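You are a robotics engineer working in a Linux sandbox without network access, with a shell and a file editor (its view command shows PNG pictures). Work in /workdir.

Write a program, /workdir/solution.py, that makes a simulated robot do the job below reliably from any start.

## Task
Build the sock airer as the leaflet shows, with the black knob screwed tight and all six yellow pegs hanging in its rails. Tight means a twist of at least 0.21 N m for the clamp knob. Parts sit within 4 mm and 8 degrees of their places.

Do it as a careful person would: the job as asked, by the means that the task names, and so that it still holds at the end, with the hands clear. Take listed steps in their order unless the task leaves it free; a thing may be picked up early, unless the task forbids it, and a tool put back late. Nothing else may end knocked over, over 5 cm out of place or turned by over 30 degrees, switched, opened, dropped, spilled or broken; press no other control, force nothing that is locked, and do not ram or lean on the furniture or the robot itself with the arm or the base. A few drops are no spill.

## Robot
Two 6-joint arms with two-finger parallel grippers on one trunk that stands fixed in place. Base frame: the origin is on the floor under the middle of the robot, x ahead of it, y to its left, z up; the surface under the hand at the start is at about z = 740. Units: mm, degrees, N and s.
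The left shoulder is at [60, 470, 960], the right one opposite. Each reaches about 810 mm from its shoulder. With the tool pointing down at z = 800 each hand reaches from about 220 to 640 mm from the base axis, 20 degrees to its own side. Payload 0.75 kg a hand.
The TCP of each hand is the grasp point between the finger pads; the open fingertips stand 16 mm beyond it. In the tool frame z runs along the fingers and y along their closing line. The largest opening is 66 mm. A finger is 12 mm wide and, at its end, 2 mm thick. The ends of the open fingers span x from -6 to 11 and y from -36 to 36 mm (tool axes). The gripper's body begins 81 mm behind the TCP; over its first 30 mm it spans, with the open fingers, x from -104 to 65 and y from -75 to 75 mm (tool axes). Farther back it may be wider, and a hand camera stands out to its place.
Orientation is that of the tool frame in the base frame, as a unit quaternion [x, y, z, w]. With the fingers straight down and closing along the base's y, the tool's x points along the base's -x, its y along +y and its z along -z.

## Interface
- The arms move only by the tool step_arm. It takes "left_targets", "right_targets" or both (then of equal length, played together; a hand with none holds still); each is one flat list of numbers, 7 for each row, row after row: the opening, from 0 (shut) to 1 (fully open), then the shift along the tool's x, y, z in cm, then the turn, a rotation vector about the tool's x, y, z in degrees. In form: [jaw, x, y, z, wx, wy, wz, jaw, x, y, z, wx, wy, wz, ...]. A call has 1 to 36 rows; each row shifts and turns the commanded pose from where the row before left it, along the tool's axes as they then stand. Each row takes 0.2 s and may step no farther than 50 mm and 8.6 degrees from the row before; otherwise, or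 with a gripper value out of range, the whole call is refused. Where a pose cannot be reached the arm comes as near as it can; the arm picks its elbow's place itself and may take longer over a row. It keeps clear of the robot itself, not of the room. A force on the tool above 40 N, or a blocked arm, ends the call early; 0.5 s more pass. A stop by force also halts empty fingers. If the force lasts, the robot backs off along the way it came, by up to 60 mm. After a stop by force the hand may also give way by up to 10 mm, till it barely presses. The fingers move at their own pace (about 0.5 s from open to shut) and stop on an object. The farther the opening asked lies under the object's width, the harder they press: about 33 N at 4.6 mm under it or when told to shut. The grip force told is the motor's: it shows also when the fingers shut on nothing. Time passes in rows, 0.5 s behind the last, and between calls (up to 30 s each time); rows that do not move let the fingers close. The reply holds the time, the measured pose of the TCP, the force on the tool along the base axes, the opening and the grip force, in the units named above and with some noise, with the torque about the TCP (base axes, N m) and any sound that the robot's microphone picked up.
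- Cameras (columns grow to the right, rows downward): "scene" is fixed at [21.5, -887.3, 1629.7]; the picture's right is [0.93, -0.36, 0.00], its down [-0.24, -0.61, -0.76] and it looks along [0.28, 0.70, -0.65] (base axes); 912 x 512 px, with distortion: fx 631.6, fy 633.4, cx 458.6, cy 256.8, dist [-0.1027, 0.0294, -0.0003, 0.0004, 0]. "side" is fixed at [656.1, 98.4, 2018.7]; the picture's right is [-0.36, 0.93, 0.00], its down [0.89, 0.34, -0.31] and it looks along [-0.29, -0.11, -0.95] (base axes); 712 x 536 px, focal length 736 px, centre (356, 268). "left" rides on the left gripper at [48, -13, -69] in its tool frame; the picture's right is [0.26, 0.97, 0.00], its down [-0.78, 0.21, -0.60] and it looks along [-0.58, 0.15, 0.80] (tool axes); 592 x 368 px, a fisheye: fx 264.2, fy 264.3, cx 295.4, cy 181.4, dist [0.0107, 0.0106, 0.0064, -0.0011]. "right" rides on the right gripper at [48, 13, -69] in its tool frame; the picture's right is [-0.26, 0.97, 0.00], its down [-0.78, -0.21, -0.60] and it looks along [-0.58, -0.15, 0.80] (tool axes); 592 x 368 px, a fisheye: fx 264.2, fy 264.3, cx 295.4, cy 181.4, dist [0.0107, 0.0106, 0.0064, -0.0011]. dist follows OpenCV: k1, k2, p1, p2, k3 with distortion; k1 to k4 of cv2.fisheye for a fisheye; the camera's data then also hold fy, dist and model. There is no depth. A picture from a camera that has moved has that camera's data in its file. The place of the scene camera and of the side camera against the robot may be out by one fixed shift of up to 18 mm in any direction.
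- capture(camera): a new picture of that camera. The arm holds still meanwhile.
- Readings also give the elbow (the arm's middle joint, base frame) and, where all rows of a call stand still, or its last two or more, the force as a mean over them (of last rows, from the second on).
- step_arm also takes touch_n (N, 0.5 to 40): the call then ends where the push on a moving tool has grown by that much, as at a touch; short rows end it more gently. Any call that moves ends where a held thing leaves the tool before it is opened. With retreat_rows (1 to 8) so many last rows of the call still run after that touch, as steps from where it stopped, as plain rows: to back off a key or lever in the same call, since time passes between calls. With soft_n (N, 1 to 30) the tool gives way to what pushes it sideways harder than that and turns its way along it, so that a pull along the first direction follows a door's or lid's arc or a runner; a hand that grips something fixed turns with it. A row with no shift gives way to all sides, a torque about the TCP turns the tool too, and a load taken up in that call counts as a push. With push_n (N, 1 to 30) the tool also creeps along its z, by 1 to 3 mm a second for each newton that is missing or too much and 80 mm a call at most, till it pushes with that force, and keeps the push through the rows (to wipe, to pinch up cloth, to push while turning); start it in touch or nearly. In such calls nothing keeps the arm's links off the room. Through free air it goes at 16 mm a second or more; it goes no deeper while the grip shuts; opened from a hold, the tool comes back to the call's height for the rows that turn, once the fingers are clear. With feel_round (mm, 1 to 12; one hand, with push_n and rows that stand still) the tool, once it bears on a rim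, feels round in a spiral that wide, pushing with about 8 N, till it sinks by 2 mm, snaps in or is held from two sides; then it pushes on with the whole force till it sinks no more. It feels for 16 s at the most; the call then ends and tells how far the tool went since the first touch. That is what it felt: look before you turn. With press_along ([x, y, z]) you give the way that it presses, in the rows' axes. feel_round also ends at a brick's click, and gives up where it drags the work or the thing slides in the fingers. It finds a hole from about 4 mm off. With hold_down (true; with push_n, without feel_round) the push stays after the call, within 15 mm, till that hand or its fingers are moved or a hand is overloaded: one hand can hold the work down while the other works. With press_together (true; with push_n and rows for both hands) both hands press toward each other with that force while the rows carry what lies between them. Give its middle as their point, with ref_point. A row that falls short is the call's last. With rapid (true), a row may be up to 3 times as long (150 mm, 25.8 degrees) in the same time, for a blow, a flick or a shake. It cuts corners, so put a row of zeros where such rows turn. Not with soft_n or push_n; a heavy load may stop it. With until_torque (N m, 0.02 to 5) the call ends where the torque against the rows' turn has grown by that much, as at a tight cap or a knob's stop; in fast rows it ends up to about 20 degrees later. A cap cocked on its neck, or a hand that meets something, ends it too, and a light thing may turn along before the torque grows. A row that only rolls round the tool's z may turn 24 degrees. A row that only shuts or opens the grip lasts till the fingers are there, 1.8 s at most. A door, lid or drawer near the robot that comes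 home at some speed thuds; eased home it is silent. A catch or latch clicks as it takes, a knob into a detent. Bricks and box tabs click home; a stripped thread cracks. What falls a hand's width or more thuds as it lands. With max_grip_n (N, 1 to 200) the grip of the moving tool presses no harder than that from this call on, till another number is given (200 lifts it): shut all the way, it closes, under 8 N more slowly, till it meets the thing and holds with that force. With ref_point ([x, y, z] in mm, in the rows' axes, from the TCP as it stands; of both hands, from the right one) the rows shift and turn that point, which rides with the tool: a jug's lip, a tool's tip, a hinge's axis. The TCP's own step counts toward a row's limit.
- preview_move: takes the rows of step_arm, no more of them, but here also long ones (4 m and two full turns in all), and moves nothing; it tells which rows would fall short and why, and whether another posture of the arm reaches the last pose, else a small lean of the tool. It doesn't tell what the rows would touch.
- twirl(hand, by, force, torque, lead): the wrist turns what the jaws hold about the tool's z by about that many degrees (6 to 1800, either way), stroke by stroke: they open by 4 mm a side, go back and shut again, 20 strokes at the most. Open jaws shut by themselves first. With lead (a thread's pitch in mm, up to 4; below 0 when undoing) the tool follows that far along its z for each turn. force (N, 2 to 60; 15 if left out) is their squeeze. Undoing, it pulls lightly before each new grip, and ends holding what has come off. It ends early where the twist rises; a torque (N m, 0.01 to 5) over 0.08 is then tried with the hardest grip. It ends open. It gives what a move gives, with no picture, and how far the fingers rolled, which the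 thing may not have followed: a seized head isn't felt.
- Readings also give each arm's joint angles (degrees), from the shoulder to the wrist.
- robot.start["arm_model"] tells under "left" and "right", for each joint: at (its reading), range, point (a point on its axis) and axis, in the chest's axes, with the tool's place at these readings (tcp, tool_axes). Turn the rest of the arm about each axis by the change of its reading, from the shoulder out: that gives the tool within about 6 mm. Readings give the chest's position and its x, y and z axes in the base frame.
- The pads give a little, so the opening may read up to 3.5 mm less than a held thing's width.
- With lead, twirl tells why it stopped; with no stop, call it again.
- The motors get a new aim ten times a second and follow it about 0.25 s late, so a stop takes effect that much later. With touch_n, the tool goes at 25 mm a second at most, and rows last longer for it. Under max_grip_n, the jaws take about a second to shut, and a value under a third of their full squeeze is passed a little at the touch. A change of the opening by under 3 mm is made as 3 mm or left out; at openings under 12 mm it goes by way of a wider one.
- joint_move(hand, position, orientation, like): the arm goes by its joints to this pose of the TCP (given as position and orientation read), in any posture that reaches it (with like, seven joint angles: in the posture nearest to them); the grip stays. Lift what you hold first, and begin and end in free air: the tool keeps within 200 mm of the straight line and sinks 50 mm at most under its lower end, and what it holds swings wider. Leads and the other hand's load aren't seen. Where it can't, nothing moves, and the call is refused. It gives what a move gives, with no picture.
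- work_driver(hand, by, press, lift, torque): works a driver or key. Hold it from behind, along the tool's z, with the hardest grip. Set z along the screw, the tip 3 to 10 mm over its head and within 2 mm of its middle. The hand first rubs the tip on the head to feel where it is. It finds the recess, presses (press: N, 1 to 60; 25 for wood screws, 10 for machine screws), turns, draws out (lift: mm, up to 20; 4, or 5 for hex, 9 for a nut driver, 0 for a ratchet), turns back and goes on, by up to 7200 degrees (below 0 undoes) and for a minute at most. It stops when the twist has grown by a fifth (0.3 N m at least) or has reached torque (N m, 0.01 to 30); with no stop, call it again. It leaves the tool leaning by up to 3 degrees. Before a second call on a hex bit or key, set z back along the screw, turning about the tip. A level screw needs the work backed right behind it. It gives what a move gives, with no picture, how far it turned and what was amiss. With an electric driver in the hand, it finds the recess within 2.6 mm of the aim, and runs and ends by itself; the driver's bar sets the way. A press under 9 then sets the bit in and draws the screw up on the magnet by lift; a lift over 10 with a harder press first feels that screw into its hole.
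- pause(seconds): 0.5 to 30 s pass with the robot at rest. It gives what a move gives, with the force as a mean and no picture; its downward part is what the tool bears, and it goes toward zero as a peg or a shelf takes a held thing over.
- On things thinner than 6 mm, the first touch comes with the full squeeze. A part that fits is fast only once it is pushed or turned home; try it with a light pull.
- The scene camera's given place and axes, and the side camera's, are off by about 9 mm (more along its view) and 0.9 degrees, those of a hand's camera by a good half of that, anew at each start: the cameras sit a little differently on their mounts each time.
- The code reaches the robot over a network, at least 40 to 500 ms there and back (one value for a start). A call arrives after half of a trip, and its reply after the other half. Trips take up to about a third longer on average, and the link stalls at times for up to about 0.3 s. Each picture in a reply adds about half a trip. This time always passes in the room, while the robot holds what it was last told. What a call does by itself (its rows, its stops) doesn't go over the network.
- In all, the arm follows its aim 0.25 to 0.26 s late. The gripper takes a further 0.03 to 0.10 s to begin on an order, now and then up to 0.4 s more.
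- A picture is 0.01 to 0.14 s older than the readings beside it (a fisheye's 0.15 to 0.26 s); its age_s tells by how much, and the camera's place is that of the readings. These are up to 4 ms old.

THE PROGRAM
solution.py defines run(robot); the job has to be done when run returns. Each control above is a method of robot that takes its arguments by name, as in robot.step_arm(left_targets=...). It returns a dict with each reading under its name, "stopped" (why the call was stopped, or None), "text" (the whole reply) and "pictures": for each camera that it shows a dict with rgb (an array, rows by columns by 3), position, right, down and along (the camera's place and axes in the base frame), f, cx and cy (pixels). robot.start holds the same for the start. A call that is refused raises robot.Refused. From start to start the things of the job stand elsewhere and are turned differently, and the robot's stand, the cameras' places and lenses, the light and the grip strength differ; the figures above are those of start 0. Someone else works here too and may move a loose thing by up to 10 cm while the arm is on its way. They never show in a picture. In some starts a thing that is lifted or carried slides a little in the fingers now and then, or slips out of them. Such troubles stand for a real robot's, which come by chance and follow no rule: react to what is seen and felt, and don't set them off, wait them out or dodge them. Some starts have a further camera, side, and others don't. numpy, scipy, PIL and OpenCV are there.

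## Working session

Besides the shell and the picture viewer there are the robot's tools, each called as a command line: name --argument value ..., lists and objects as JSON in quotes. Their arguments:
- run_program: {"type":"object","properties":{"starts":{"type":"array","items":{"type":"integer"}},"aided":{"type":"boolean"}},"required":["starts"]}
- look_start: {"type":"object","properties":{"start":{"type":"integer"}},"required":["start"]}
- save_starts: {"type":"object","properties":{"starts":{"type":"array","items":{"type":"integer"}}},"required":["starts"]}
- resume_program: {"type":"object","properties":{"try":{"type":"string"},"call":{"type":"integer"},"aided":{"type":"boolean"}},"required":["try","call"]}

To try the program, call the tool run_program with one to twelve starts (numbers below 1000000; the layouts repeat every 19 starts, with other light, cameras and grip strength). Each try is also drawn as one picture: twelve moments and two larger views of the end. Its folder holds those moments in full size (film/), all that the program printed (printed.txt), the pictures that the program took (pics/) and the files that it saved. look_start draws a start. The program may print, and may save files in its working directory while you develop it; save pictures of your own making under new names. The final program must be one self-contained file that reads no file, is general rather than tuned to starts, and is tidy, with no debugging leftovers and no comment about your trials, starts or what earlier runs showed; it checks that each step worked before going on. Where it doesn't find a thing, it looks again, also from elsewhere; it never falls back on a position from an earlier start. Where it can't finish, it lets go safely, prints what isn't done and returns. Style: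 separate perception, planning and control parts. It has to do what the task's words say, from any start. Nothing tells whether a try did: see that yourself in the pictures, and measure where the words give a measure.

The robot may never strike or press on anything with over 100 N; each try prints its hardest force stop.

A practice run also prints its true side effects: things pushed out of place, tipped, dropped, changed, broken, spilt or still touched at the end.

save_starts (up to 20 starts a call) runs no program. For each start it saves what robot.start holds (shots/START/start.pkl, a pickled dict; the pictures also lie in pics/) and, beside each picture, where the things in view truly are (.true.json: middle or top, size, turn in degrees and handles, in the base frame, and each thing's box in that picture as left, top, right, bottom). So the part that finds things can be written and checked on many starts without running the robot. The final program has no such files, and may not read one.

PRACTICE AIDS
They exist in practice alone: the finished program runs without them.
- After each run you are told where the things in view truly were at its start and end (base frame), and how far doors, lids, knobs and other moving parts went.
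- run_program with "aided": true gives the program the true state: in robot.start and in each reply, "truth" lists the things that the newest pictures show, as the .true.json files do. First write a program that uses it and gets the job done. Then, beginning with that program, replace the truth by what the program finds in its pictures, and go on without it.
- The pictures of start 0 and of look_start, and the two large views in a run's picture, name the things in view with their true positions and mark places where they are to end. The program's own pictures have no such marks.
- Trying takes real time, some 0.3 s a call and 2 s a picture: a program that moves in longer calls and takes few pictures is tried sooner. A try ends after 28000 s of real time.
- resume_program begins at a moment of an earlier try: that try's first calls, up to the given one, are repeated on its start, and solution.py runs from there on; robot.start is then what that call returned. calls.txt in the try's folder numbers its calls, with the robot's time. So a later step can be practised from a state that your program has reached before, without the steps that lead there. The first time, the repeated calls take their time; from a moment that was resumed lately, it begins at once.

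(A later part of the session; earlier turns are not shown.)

```bash
cd /workdir; ls; wc -l src/*.py; cat src/a_geometry.py
```

```text
all.py
dev
mont.py
pics
runs
shots
solution.py
src
start0
view
  168 src/a_geometry.py
  255 src/b_models.py
  258 src/c_vision.py
  260 src/d_finding.py
  147 src/e_planning.py
   76 src/f_grasps.py
  147 src/g_control.py
  187 src/h_skills.py
 1498 total
"""Builds the sock airer with two arms, guided by the two hand cameras.

Parts of this file: geometry and kinematics, models of the things, perception, planning,
control, and the job itself. Lengths are in mm, angles in degrees, poses are 4 x 4 matrices.
"""
import collections
import functools
import heapq
import itertools

import cv2
import numpy as np
from scipy import ndimage
from scipy.spatial.transform import Rotation

# ======================================================================================
# Geometry and kinematics
# ======================================================================================

X, Y, Z = np.eye(3)
TABLE_Z = 740.0
SIDES = ("left", "right")


def shift(x=0.0, y=0.0, z=0.0):
    """Pure translation; the arguments may be arrays."""
    x, y, z = np.broadcast_arrays(x, y, z)
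    pose = np.tile(np.eye(4), x.shape + (1, 1))
    pose[..., :3, 3] = np.stack([x, y, z], -1)
    return pose


def turn(axis, degrees):
    """Pure rotation about "x", "y" or "z"; the angle may be an array."""
    angle = np.radians(degrees)
    i, j = {"x": (1, 2), "y": (2, 0), "z": (0, 1)}[axis]
    pose = np.tile(np.eye(4), np.shape(angle) + (1, 1))
    pose[..., i, i] = pose[..., j, j] = np.cos(angle)
    pose[..., j, i] = np.sin(angle)
    pose[..., i, j] = -np.sin(angle)
    return pose


def pose_of(rotation, position):
    pose = np.eye(4)
    pose[:3, :3], pose[:3, 3] = rotation, position
    return pose


def inverse(pose):
    result = np.zeros_like(pose)
    result[..., :3, :3] = np.swapaxes(pose[..., :3, :3], -1, -2)
    result[..., :3, 3:] = -result[..., :3, :3] @ pose[..., :3, 3:]
    result[..., 3, 3] = 1.0
    return result


def carry(pose, points):
    """Points (n x 3) as seen from outside the frame or frames `pose`."""
    return points @ np.swapaxes(pose[..., :3, :3], -1, -2) + pose[..., None, :3, 3]


def from_twist(twist):
    """Pose from a shift and a rotation vector."""
    return pose_of(Rotation.from_rotvec(twist[3:], degrees=True).as_matrix(), twist[:3])


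def to_twist(pose):
    rotation = Rotation.from_matrix(pose[..., :3, :3]).as_rotvec(degrees=True)
    return np.concatenate([pose[..., :3, 3], rotation], -1)


def adjoint(pose):
    """Matrix that turns a twist in the frame `pose` into the same twist in the outer frame."""
    rotation = pose[:3, :3]
    lever = np.radians(np.cross(pose[:3, 3], rotation.T).T)
    return np.block([[rotation, lever], [np.zeros((3, 3)), rotation]])


def length(vectors):
    return np.linalg.norm(vectors, axis=-1)


def unit(vectors):
    return vectors / (length(vectors)[..., None] + 1e-12)


def angle_between(a, b):
    return np.degrees(np.arccos(np.clip((unit(a) * unit(b)).sum(-1), -1, 1)))


def gap(a, b):
    """Distance and angle between two poses."""
    twist = to_twist(inverse(a) @ b)
    return length(twist[..., :3]), length(twist[..., 3:])


POINTING_DOWN = turn("y", 180)
SHOULDERS = {"left": np.array([60.0, 470.0, 960.0]), "right": np.array([60.0, -470.0, 960.0])}
MIRROR = np.array([-1, 1, 1, -1, 1, -1])
UPPER_ARM = (59.55, 300.0)
FOREARM = 300.0
WRIST_TO_TCP = 199.7
JOINT_LOW = np.array([-150.0, -70.0, 24.0, -120.0, 18.0, -168.0])
JOINT_HIGH = np.array([150.0, 66.0, 150.0, 120.0, 110.0, 168.0])


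def link_frames(shoulder, joints):
    """Frames of the elbow, the wrist and the tool for joint angles (... x 6)."""
    q = np.moveaxis(np.asarray(joints, float), -1, 0)
    elbow = (shift(*shoulder) @ turn("z", q[0]) @ turn("y", q[1])
             @ shift(UPPER_ARM[0], 0, UPPER_ARM[1]) @ turn("y", q[2] - 90))
    wrist = elbow @ shift(FOREARM) @ turn("x", q[3]) @ turn("y", q[4])
    return elbow, wrist, wrist @ turn("x", q[5]) @ shift(WRIST_TO_TCP) @ turn("y", 90)


def solve_joints(shoulder, tool):
    """Joint angles for tool poses, elbow up and wrist bent down; NaN where out of reach."""
    wrist = tool[..., :3, 3] - WRIST_TO_TCP * tool[..., :3, 2] - shoulder
    reach, upper = length(wrist), np.hypot(*UPPER_ARM)
    crook = np.degrees(np.arctan2(*UPPER_ARM))
    with np.errstate(invalid="ignore"):
        at_shoulder = np.arccos((upper ** 2 + reach ** 2 - FOREARM ** 2) / (2 * upper * reach))
        at_elbow = np.arccos((upper ** 2 + FOREARM ** 2 - reach ** 2) / (2 * upper * FOREARM))
    waist = np.degrees(np.arctan2(wrist[..., 1], wrist[..., 0]))
    lean = np.degrees(np.arctan2(length(wrist[..., :2]), wrist[..., 2]) - at_shoulder) - crook
    bend = 180 - np.degrees(at_elbow) + crook
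    m = turn("y", 90 - lean - bend) @ turn("z", -waist) @ tool @ turn("y", -90)
    hand = np.degrees([np.arctan2(m[..., 1, 0], -m[..., 2, 0]),
                       np.arccos(np.clip(m[..., 0, 0], -1, 1)),
                       np.arctan2(m[..., 0, 1], m[..., 0, 2])])
    return np.stack([waist, lean, bend, *hand], -1)


def joint_margin(joints):
    """Degrees to the nearest end of the working range; negative outside of it."""
    margin = np.minimum(joints - JOINT_LOW, JOINT_HIGH - joints).min(-1)
    return np.nan_to_num(margin, nan=-99.0)


class ArmModel:
    """Where an arm's tool and camera truly are for given joint readings.

    `errors` holds the joints' offsets (6), the shift of the shoulder (3) and the shift and
    turn of the camera on its mount (6).
    """

    def __init__(self, side):
        self.side = side
        self.errors = np.zeros(15)
        s = 1.0 if side == "left" else -1.0
        axes = np.array([[0.256 * s, 0.967, 0], [-0.776, 0.205 * s, -0.596], [-0.576, 0.153 * s, 0.803]])
        self.nominal_mount = pose_of(Rotation.from_matrix(axes.T).as_matrix(), [47.9, -12.7 * s, -69.0])

    def frames(self, joints):
        return link_frames(SHOULDERS[self.side] + self.errors[6:9], joints + self.errors[:6])

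    def tool(self, joints):
        return self.frames(joints)[2]

    def mount(self):
        return self.nominal_mount @ from_twist(self.errors[9:])

    def camera(self, joints):
        return self.tool(joints) @ self.mount()

    def joints(self, tool):
        return solve_joints(SHOULDERS[self.side] + self.errors[6:9], tool) - self.errors[:6]
```

```bash
cd /workdir; cat src/b_models.py src/c_vision.py
```

```text
# ======================================================================================
# Models of the things
# ======================================================================================

class Shape:
    """A thing's solids (boxes and upright drums) and sample points along its edges.

    Each edge sample has a direction and the normals of the two faces that meet there.
    """

    def __init__(self, colour, step=4.0):
        self.colour, self.step = colour, step
        self.solids = []
        self.edges = np.zeros((0, 4, 3))
        self.hollow = np.zeros(0, bool)

    def _add(self, points, direction, first, second, hollow=False):
        samples = np.stack(np.broadcast_arrays(points, direction, first, second), 1)
        self.edges = np.concatenate([self.edges, samples])
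        self.hollow = np.concatenate([self.hollow, np.full(len(samples), hollow)])

    def line(self, a, b, first, second, hollow=False, step=None):
        a, b = np.array(a, float), np.array(b, float)
        count = max(2, round(length(b - a) / (step or self.step)))
        along = (np.arange(count)[:, None] + 1) / (count + 1)
        self._add(a + (b - a) * along, unit(b - a), first, second, hollow)

    def rim(self, centre, hx, hy, facing, hollow=False, corner=0.0):
        """A level rectangle on a face that looks up (facing 1) or down (-1)."""
        out, step = (-1, 2.0) if hollow else (1, None)
        for s in (1, -1):
            for along, across in (((hx - corner) * X, s * hy * Y), ((hy - corner) * Y, s * hx * X)):
                self.line(centre + across - along, centre + across + along,
                          facing * Z, out * unit(across), hollow, step)

    def ring(self, radius, z, facing, hollow=False):
        angles = np.linspace(0, 2 * np.pi, max(16, round(6.3 * radius / self.step)), endpoint=False)
        out = np.stack([np.cos(angles), np.sin(angles), 0 * angles], 1)
        self._add(out * radius + z * Z, np.cross(Z, out), facing * Z, -out if hollow else out, hollow)

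    def uprights(self, hx, hy, z0, z1, x=0.0):
        for sx, sy in itertools.product((1, -1), repeat=2):
            self.line([x + sx * hx, sy * hy, z0], [x + sx * hx, sy * hy, z1], sx * X, sy * Y)

    def solid(self, hx, hy, z0, z1, x=0.0, is_round=False):
        self.solids.append((np.array([x, 0, (z0 + z1) / 2]), np.array([hx, hy, (z1 - z0) / 2]), is_round))

    def box(self, hx, hy, z0, z1, x=0.0, corner=0.0):
        self.solid(hx, hy, z0, z1, x)
        self.rim(np.array([x, 0, z1]), hx, hy, 1, corner=corner)
        self.rim(np.array([x, 0, z0]), hx, hy, -1, corner=corner)
        if corner < 4:
            self.uprights(hx - 0.2 * corner, hy - 0.2 * corner, z0, z1, x)

    def drum(self, radius, z0, z1):
        self.solid(radius, radius, z0, z1, is_round=True)
        self.ring(radius, z1, 1)
        self.ring(radius, z0, -1)

    def slot(self, x, y, hx, hy, z0, z1):
        """A rectangular hole through the thing."""
        self.rim(np.array([x, y, z1]), hx, hy, 1, hollow=True)
        self.rim(np.array([x, y, z0]), hx, hy, -1, hollow=True)

    def corners(self):
        signs = np.array(list(itertools.product((-1, 1), repeat=3)))
        return np.concatenate([centre + half * signs for centre, half, _ in self.solids])

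    def middle(self):
        return (self.corners.min(0) + self.corners.max(0)) / 2

    def radius(self):
        return length(self.corners - self.middle).max()

    def distance(self, points):
        """Signed distance of points, given in the shape's frame, from its surface."""
        nearest = np.full(points.shape[:-1], np.inf)
        for centre, half, is_round in self.solids:
            beyond = np.abs(points - centre) - half
            if is_round:
                beyond[..., 0], beyond[..., 1] = length((points - centre)[..., :2]) - half[0], -np.inf
            nearest = np.minimum(nearest, length(np.maximum(beyond, 0)) + np.minimum(beyond.max(-1), 0))
        return nearest

    def cloud(self, step, low, high):
        """Points of a regular grid whose distance from the surface lies between two bounds."""
        reach = np.floor((self.corners.max(0) - self.middle + max(high, 0)) / step)
        grid = np.stack(np.meshgrid(*(np.arange(-n, n + 1) * step for n in reach)), -1).reshape(-1, 3) + self.middle
        distance = self.distance(grid)
        return grid[(distance >= low) & (distance <= high)]

    def outline_from(self, eye):
        """Edge samples, with the sides of the drums as they appear from `eye`."""
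        sides = Shape(self.colour, self.step / 2)
        for centre, half, is_round in self.solids:
            distance = length(eye[:2] - centre[:2])
            if is_round and half[2] > 8 and distance > 1.5 * half[0]:
                towards = unit((eye - centre) * [1, 1, 0])
                cosine = half[0] / distance
                for s in (1, -1):
                    out = cosine * towards + s * np.sqrt(1 - cosine ** 2) * np.cross(Z, towards)
                    foot = centre + out * half[0]
                    sides.line(foot - Z * half[2], foot + Z * half[2], towards, -towards)
        return np.concatenate([self.edges, sides.edges]), np.concatenate([self.hollow, sides.hollow])


SOCKET_TOP, POST_SEAT = 50.0, 16.0
POST_SHOULDER, SPIGOT_TOP, STUD_TOP = 150.0, 180.0, 202.0
HUB_HEIGHT, RAIL_HEIGHT, DISC_HEIGHT, KNOB_HEIGHT, PEG_STEM = 12.0, 18.0, 10.0, 22.0, 50.0
PEG_HOLES = {"white rail": (-112.3, -62.2, 62.2, 112.3), "red rail": (-85.2, 85.2)}


def rail_shape(name, colour, half_length, bridge):
    rail = Shape(colour)
    arm = (half_length - 13.2) / 2
    for s in (1, -1):
        rail.box(arm, 12.45, 0, RAIL_HEIGHT, x=s * (13.2 + arm))
        for z, facing in zip(bridge, (-Z, Z)):
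            rail.line([-13, s * 12.45, z], [13, s * 12.45, z], facing, s * Y)
    rail.solid(13.2, 12.45, *bridge)
    rail.slot(0, 0, 6.2, 6.2, *bridge)
    for x in PEG_HOLES[name]:
        rail.slot(x, 0, 6.4, 5.4, 0, RAIL_HEIGHT)
    return rail


def make_shapes():
    base = Shape("plain", 5.0)
    base.drum(69.5, 1.9, 14)
    base.solid(16, 16, 14, SOCKET_TOP)
    base.rim(SOCKET_TOP * Z, 16, 16, 1, corner=2)
    base.rim(SOCKET_TOP * Z, 9.2, 9.2, 1, hollow=True)
    base.uprights(15.7, 15.7, 16, SOCKET_TOP - 2)

    post = Shape("plain", 3.0)
    post.box(8.9, 8.9, 0, POST_SHOULDER + 0.3)
    post.solid(5.9, 5.9, POST_SHOULDER, SPIGOT_TOP)
    post.uprights(5.9, 5.9, POST_SHOULDER, SPIGOT_TOP - 2)
    post.rim((SPIGOT_TOP - 1.7) * Z, 5.9, 5.9, 1)
    post.solid(4, 4, SPIGOT_TOP, STUD_TOP, is_round=True)
    post.ring(3.8, STUD_TOP, 1)

    hub = Shape("blue")
    hub.box(27, 27, 0, HUB_HEIGHT, corner=6)
    hub.slot(0, 0, 6.15, 6.15, 0, HUB_HEIGHT)

    disc = Shape("blue", 3.0)
    disc.drum(24.7, 0, DISC_HEIGHT)
    disc.ring(4.7, DISC_HEIGHT, 1, hollow=True)
    disc.ring(4.7, 0, -1, hollow=True)

    knob = Shape("black", 2.5)
    knob.drum(15.2, 0, KNOB_HEIGHT)

    peg = Shape("yellow", 2.5)
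    peg.solid(5.9, 4.95, 0, PEG_STEM)
    peg.uprights(5.9, 4.95, 0, PEG_STEM)
    peg.rim(0 * Z, 5.9, 4.95, -1)
    peg.box(9.95, 9, PEG_STEM, 64.3, corner=2)

    post_block = Shape("wood", 5.0)
    post_block.box(35, 35, 0, 40, corner=2)

    peg_block = Shape("wood", 6.0)
    peg_block.box(72, 48, 0, 36, corner=2)
    for x, y in itertools.product((-52, 0, 52), (-28, 28)):
        peg_block.rim(np.array([x, y, 36]), 6.5, 6.5, 1, hollow=True)

    cover = Shape("clear")
    cover.drum(27.5, 0, 106)

    return {"base": base, "post": post, "hub": hub, "disc": disc, "knob": knob, "peg": peg,
            "white rail": rail_shape("white rail", "plain", 127.2, (0, 9)),
            "red rail": rail_shape("red rail", "red", 100.0, (9, RAIL_HEIGHT)),
            "post block": post_block, "peg block": peg_block, "cover": cover}


SHAPES = make_shapes()
KIT = ["base", "post", "hub", "white rail", "red rail", "disc", "knob"] + ["peg"] * 6
ON_SIDE, ON_END, UPSIDE_DOWN = turn("x", 90), turn("y", 90), turn("x", 180)
WAYS_TO_REST = {
    "post": [np.eye(4), ON_SIDE],
    "hub": [np.eye(4), ON_SIDE],
    "white rail": [np.eye(4), ON_SIDE, UPSIDE_DOWN],
    "red rail": [np.eye(4), ON_SIDE, UPSIDE_DOWN],
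    "disc": [np.eye(4), ON_SIDE],
    "knob": [np.eye(4), ON_SIDE],
    "peg": [np.eye(4), turn("x", 85.4), turn("y", 85.4), UPSIDE_DOWN],
}
TURN_SYMMETRY = {"base": 4, "post": 4, "hub": 4, "post block": 4, "disc": 24, "knob": 24, "cover": 24}


def resting_poses(kind):
    """The ways a thing can rest on the table, with its middle over the origin."""
    shape, poses = SHAPES[kind], []
    for attitude in WAYS_TO_REST.get(kind, [np.eye(4)]):
        x, y, _ = carry(attitude, shape.middle[None])[0]
        lowest = carry(attitude, shape.edges[:, 0])[:, 2].min() - (1.9 if kind == "base" else 0)
        poses.append(shift(-x, -y, TABLE_Z - lowest) @ attitude)
    return poses


def symmetries(kind):
    """The turns about its own axis that leave a thing looking the same."""
    return turn("z", np.arange(0, 360, 360 / TURN_SYMMETRY.get(kind, 2)))


class Thing:
    """One thing in the room, with its pose in the base frame."""

    def __init__(self, kind, pose):
        self.kind, self.shape, self.pose = kind, SHAPES[kind], pose

    def middle(self):
        return carry(self.pose, self.shape.middle[None])[0]

    def hulls(self):
        """For each solid, points whose convex hull is that solid."""
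        for centre, half, is_round in self.shape.solids:
            flat = carry(turn("z", np.arange(0, 360, 30)), X[None])[:, 0] if is_round else [X + Y, X - Y, Y - X, -X - Y]
            yield carry(self.pose, centre + half * np.concatenate([np.array(flat) + Z, np.array(flat) - Z]))

    def distance(self, points):
        return self.shape.distance((points - self.pose[:3, 3]) @ self.pose[:3, :3])


def finger_section(z, opening, inner, outer):
    """Corners of a cut through the finger on the tool's +y side."""
    back = 16 - z
    return [[x, opening / 2 + y, z] for x in (-1.5 - 0.352 * back, 9 + 0.2 * back) for y in (inner, outer)]


def finger_hulls(opening):
    """Convex pieces that together cover both fingers, in the tool frame."""
    blade = finger_section(16, opening, 0, 2) + finger_section(-35, opening, 4.8, 24)
    root = finger_section(-35, opening, 4, 38) + finger_section(-67, opening, 7, 38)
    return [np.array(piece) * [1, s, 1] for piece in (blade, root) for s in (1, -1)]


def finger_outline(opening, eye):
    """Points and directions of the fingers' edges that stand out as seen from `eye`."""
    edges = Shape("black", 2.0)
    for s in (1, -1):
        tip, knuckle = (np.array(finger_section(z, opening, 0.095 * (16 - z), 2 + 0.433 * (16 - z))) * [1, s, 1]
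                        for z in (12, -18))
        edges.line(tip[3], knuckle[3], Z, Z)
        if opening > 25 and opening / 2 - s * eye[1] > 12:
            edges.line(tip[0], tip[0] + 1.55 * (knuckle[0] - tip[0]), Z, Z)
            edges.line([-1, s * opening / 2, 16], [7, s * opening / 2, 16], Z, Z, step=1.3)
    return edges.edges[:, 0], edges.edges[:, 1]


# ======================================================================================
# Perception: pictures, and fitting the things' edges to them
# ======================================================================================

class View:
    """One picture of a hand camera, with the joint readings and the opening at that moment."""

    def __init__(self, picture, model, joints, opening):
        self.image = picture["rgb"].astype(np.float32)
        self.focal = np.array([picture["f"], picture["fy"]])
        self.centre = np.array([picture["cx"], picture["cy"]])
        self.lens = np.array(picture["dist"])
        self.model, self.joints, self.opening = model, joints, opening
        self.place()
        self.mask_fingers()

    def place(self, correction=(0, 0, 0, 0, 0, 0)):
        """Puts the camera where the arm's model has it, apart from a small correction."""
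        self.camera = self.model.camera(self.joints) @ from_twist(np.array(correction, float))
        self.tool = self.camera @ inverse(self.model.mount())

    def mask_fingers(self):
        """Marks the pixels that show the fingers or lie outside the lens's circle."""
        rim = np.ones(self.image.shape[:2], np.uint8)
        cv2.circle(rim, tuple(int(c) for c in self.centre), 287, 0, -1)
        rim[:4] = rim[-4:] = rim[:, :4] = rim[:, -4:] = 1
        self.hidden = (rim > 0) | self.covered_by(carry(self.tool, hull) for hull in finger_hulls(self.opening))

    def covered_by(self, hulls):
        """The pixels in or next to the outlines of convex sets of points."""
        mask = np.zeros(self.image.shape[:2], np.uint8)
        steps = np.linspace(0, 1, 8, endpoint=False)[:, None]
        for hull in hulls:
            points = carry(inverse(self.camera), hull)
            if points[:, 2].max() > 2:
                points[:, 2] = np.maximum(points[:, 2], 2)
                flat = (points[:, :2] / points[:, 2:]).astype(np.float32)
                corners = unit(points[cv2.convexHull(flat, returnPoints=False)[:, 0]])
                border = corners[:, None] * (1 - steps) + np.roll(corners, -1, 0)[:, None] * steps
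                cv2.fillPoly(mask, [np.round(self.pixels(border.reshape(-1, 3))).astype(np.int32)], 1)
        return cv2.dilate(mask, np.ones((7, 7), np.uint8)) > 0

    def _stretch(self, angle):
        k, square = self.lens.astype(angle.dtype), angle * angle
        return 1 + square * (k[0] + square * (k[1] + square * (k[2] + square * k[3])))

    def pixels(self, points):
        """Pixels of points given in the camera's frame."""
        radius = np.hypot(points[..., 0], points[..., 1]) + 1e-6
        angle = np.arctan2(radius, points[..., 2])
        return points[..., :2] * (angle * self._stretch(angle) / radius)[..., None] * self.focal + self.centre

    def project(self, points):
        return self.pixels(carry(inverse(self.camera), points))

    def rays(self, pixels):
        """Directions, in the camera's frame, that belong to pixels."""
        flat = (pixels - self.centre) / self.focal
        angle = radius = length(flat) + 1e-9
        for _ in range(6):
            angle = radius / self._stretch(angle)
        return np.concatenate([flat * (np.sin(angle) / radius)[..., None], np.cos(angle)[..., None]], -1)

    def cells(self, pixels):
        """Row and column indices of pixels; those outside fall on the hidden border."""
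        height, width = self.hidden.shape
        cells = np.clip(pixels + 0.5, 0, [width - 1, height - 1]).astype(int)
        return cells[..., 1], cells[..., 0]

    def contrast_across(self, pixels, normals, reach):
        """Colour contrast along short lines across an edge: offsets, and one row for each line."""
        offsets = np.arange(-reach - 1, reach + 1.01, 0.5)
        lines = pixels[:, None] + normals[:, None] * offsets[:, None]
        colours = 0
        for side in (-1, 0, 1):
            at = (lines + side * normals[:, None, ::-1] * [1, -1]).astype(np.float32)
            colours += cv2.remap(self.image, at, None, cv2.INTER_CUBIC, borderMode=cv2.BORDER_REPLICATE) / 3
        change = length(colours[:, 4:] - colours[:, :-4])
        return offsets[2:-2], change / (colours[:, 2:-2].mean(-1) + 40) * 160


def blocked(eye, points, thing, margin):
    """Which of the points the thing, grown by `margin`, hides from `eye`."""
    eye, points = carry(inverse(thing.pose), eye[None])[0], carry(inverse(thing.pose), points)
    way = points - eye + 1e-9
    hit = np.zeros(len(points), bool)
    for centre, half, is_round in thing.shape.solids:
        ends = (centre - eye + np.array([[[-1]], [[1]]]) * (half + margin)) / way
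        enter, leave = ends.min(0).max(1), ends.max(0).min(1)
        if is_round:
            a, b = (way[:, :2] ** 2).sum(1), way[:, :2] @ (eye - centre)[:2]
            root = np.sqrt(np.maximum(b * b - a * (length((eye - centre)[:2]) ** 2 - (half[0] + margin) ** 2), 0))
            enter, leave = np.maximum(enter, (-b - root) / a), np.minimum(leave, (-b + root) / a)
        hit |= (enter < leave) & (enter < 1) & (leave > 0)
    return hit


class EdgeSamples:
    """Points on model edges as one view should show them, and where it does show edges."""

    def __init__(self, view, frame, points, directions, spacing):
        self.view, self.points = view, points
        local = carry(frame, points)
        self.pixels = view.pixels(local)
        tangents = (view.pixels(carry(frame, points + 0.1 * directions)) - self.pixels) / 0.1
        self.normals = unit(tangents)[:, ::-1] * [-1, 1]
        self.worth = np.minimum(length(tangents) * spacing / 3, 1)
        self.weights = self.worth

    @classmethod
    def of(cls, view, thing, others):
        """The edges of the thing that neither it, the fingers nor the other things hide."""
        eye = view.camera[:3, 3]
        own_eye = carry(inverse(thing.pose), eye[None])[0]
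        edges, hollow = thing.shape.outline_from(own_eye)
        sight = own_eye - edges[:, 0]
        facing = (unit(sight)[:, None] * edges[:, 2:]).sum(-1)
        thin = (facing.min(1) > 0) & (facing.min(1) < length(sight) / 900)
        keep = np.where(hollow, facing[:, 0] > 0.15, (facing.max(1) > 0.05) & ~thin)
        edges = edges[keep]
        world = carry(thing.pose, edges[:, 0])
        keep = ~view.hidden[view.cells(view.project(world))] & ~blocked(eye, world, thing, -0.6)
        for other in others:
            if other is not thing and keep.any() and may_overlap(eye, thing, other):
                keep &= ~blocked(eye, world + unit(eye - world) * 3, other, 0.8)
        return cls(view, inverse(view.camera) @ thing.pose, edges[keep, 0], edges[keep, 1], thing.shape.step)

    def match(self, spread, share=0.0):
        """Takes for each sample the best edge within some `spread` pixels that has a share of the top contrast."""
        offsets, contrast = self.view.contrast_across(self.pixels, self.normals, max(3, round(2.5 * spread)))
        inner = contrast[:, 1:-1]
        peaks = (inner >= contrast[:, :-2]) & (inner > contrast[:, 2:]) & (inner > np.maximum(9, share * inner.max(1, keepdims=True)))
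        merit = peaks * np.sqrt(inner) * np.exp(-offsets[1:-1] ** 2 / (2 * spread ** 2))
        best, rows = merit.argmax(1) + 1, np.arange(len(merit))
        a, b, c = (contrast[rows, best + k] for k in (-1, 0, 1))
        self.offsets = offsets[best] + 0.25 * (a - c) / np.minimum(a - 2 * b + c, -1e-6)
        self.found = self.pixels + self.normals * self.offsets[:, None]
        self.weights = self.worth * (merit.max(1) > 0) * np.minimum(b / 35, 1)
        return self

    def linearise(self, frame):
        """Misfits in pixels, and their slopes for a twist of the points in their own frame."""
        local = carry(frame, self.points)
        pixels = self.view.pixels(local)
        moved = self.view.pixels(local + 0.01 * frame[:3, :3].T[:, None])
        slopes = ((moved - pixels) * self.normals).sum(-1).T / 0.01
        return pixels, np.hstack([slopes, np.radians(np.cross(self.points, slopes))])

    def equations(self, frame, spread):
        """Robust normal equations for a twist of the points in their own frame."""
        pixels, slopes = self.linearise(frame)
        misfit = ((pixels - self.found) * self.normals).sum(1)
        weighted = slopes * (self.weights / (1 + (2 * misfit / spread) ** 2) / spread ** 2)[:, None]
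        return weighted.T @ slopes, weighted.T @ misfit

    def support(self):
        """How much of the outline the picture bears out, and how much it could."""
        borne_out = np.sqrt(self.weights * self.worth) * np.exp(-self.offsets ** 2 / 0.9)
        return np.array([borne_out.sum(), self.worth.sum()])


def may_overlap(eye, a, b):
    """Whether two things can overlap in a picture taken from `eye`."""
    sights = [thing.middle() - eye for thing in (a, b)]
    sizes = [min(1, thing.shape.radius / length(sight)) for thing, sight in zip((a, b), sights)]
    return angle_between(*sights) < np.degrees(np.arcsin(sizes).sum())


def freedom(thing, frame, spreads):
    """The thing's own twists that stand for one standard deviation along each axis of `frame`."""
    return adjoint(inverse(thing.pose) @ frame) * np.asarray(spreads, float)


def lying_freedom(thing, mm, degrees):
    """Freedom of a thing that rests on the table."""
    return freedom(thing, shift(*thing.middle()), [mm, mm, 0, 0, 0, degrees])


ARM_SPREADS = np.array([1.5, 1.5, 1.5, 3, 3, 3, 8, 8, 10, 3, 3, 6, 0.4, 0.4, 0.4])
VIEW_SPREADS = np.array([0.6, 0.6, 0.6, 0.12, 0.12, 0.12])
STILL = np.zeros(6)


def error_slopes(pose_now, model):
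    """Twists of `pose_now()` for one standard deviation of each of the arm's errors."""
    errors, before, slopes = model.errors, inverse(pose_now()), []
    for nudge in 0.01 * np.diag(ARM_SPREADS):
        model.errors = errors + nudge
        slopes.append(before @ pose_now())
    model.errors = errors
    return to_twist(np.array(slopes)).T / 0.01


def adjust(views, loose, schedule, joined=None, screens=(), view_spreads=VIEW_SPREADS, calibrate=False):
    """Moves things, and the cameras a little, till the things' edges lie on those in the pictures.

    `loose` maps things to their own freedom, `joined` some of them to one that they share, and
    `screens` only hide. `schedule` gives the search widths in pixels. With `calibrate` the arms' errors
    are fitted too, helped by the fingers' outline. Returns the support for each thing.
    """
    models = list(dict.fromkeys(view.model for view in views)) if calibrate else []
    joined, columns, size = joined or {}, {}, 0
    for item in [*views, *loose, *models, "shared"]:
        width = 15 if item in models else 6
        columns[item], size = np.arange(size, size + width), size + width
    x = np.zeros(size)
    for model in models:
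        x[columns[model]] = model.errors / ARM_SPREADS
    first_poses = {thing: thing.pose for thing in loose}
    things = list(loose)

    def settle():
        for model in models:
            model.errors = x[columns[model]] * ARM_SPREADS
        for view in views if view_spreads.any() else ():
            view.place(x[columns[view]] * view_spreads)
        for thing, twists in loose.items():
            together = from_twist(joined[thing] @ x[columns["shared"]]) if thing in joined else np.eye(4)
            thing.pose = first_poses[thing] @ together @ from_twist(twists @ x[columns[thing]])

    def add(samples, frame, spread, *blocks):
        matrix, vector = samples.equations(frame, spread)
        index = np.concatenate([columns[item] for item, _ in blocks])
        slopes = np.hstack([slope for _, slope in blocks])
        normal[np.ix_(index, index)] += slopes.T @ matrix @ slopes
        gradient[index] += slopes.T @ vector

    settle()
    for spread in schedule:
        seen = {(view, thing): EdgeSamples.of(view, thing, [*things, *screens]) for view in views for thing in things}
        seen = {key: samples.match(spread) for key, samples in seen.items() if len(samples.points) > 3}
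        fingers, arm_slopes = {}, {}
        for view in views if calibrate else ():
            view.mask_fingers()
            mount = view.model.mount()
            outline = finger_outline(view.opening, mount[:3, 3])
            fingers[view] = EdgeSamples(view, inverse(mount), *outline, 2.0).match(2 * spread - 1, share=0.7)
            arm_slopes[view] = error_slopes(lambda v=view: v.model.camera(v.joints), view.model)
        for _ in range(2):
            normal, gradient = np.eye(size), x.copy()
            for (view, thing), samples in seen.items():
                frame = inverse(view.camera) @ thing.pose
                from_camera = -adjoint(inverse(frame))
                blocks = [(view, from_camera * view_spreads), (thing, loose[thing])]
                blocks += [("shared", joined[thing])] if thing in joined else []
                blocks += [(view.model, from_camera @ arm_slopes[view])] if calibrate else []
                add(samples, frame, spread, *blocks)
            for view, samples in fingers.items():
                mount = view.model.mount()
                add(samples, inverse(mount), 2 * spread - 1, (view.model, -adjoint(mount) @ np.diag(ARM_SPREADS)[9:]))
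            x -= np.linalg.solve(normal, gradient)
            settle()
    support = {thing: np.array([0.0, 3.0]) for thing in things}
    for (_, thing), samples in seen.items():
        support[thing] += samples.support()
    return {thing: found / possible for thing, (found, possible) in support.items()}
```

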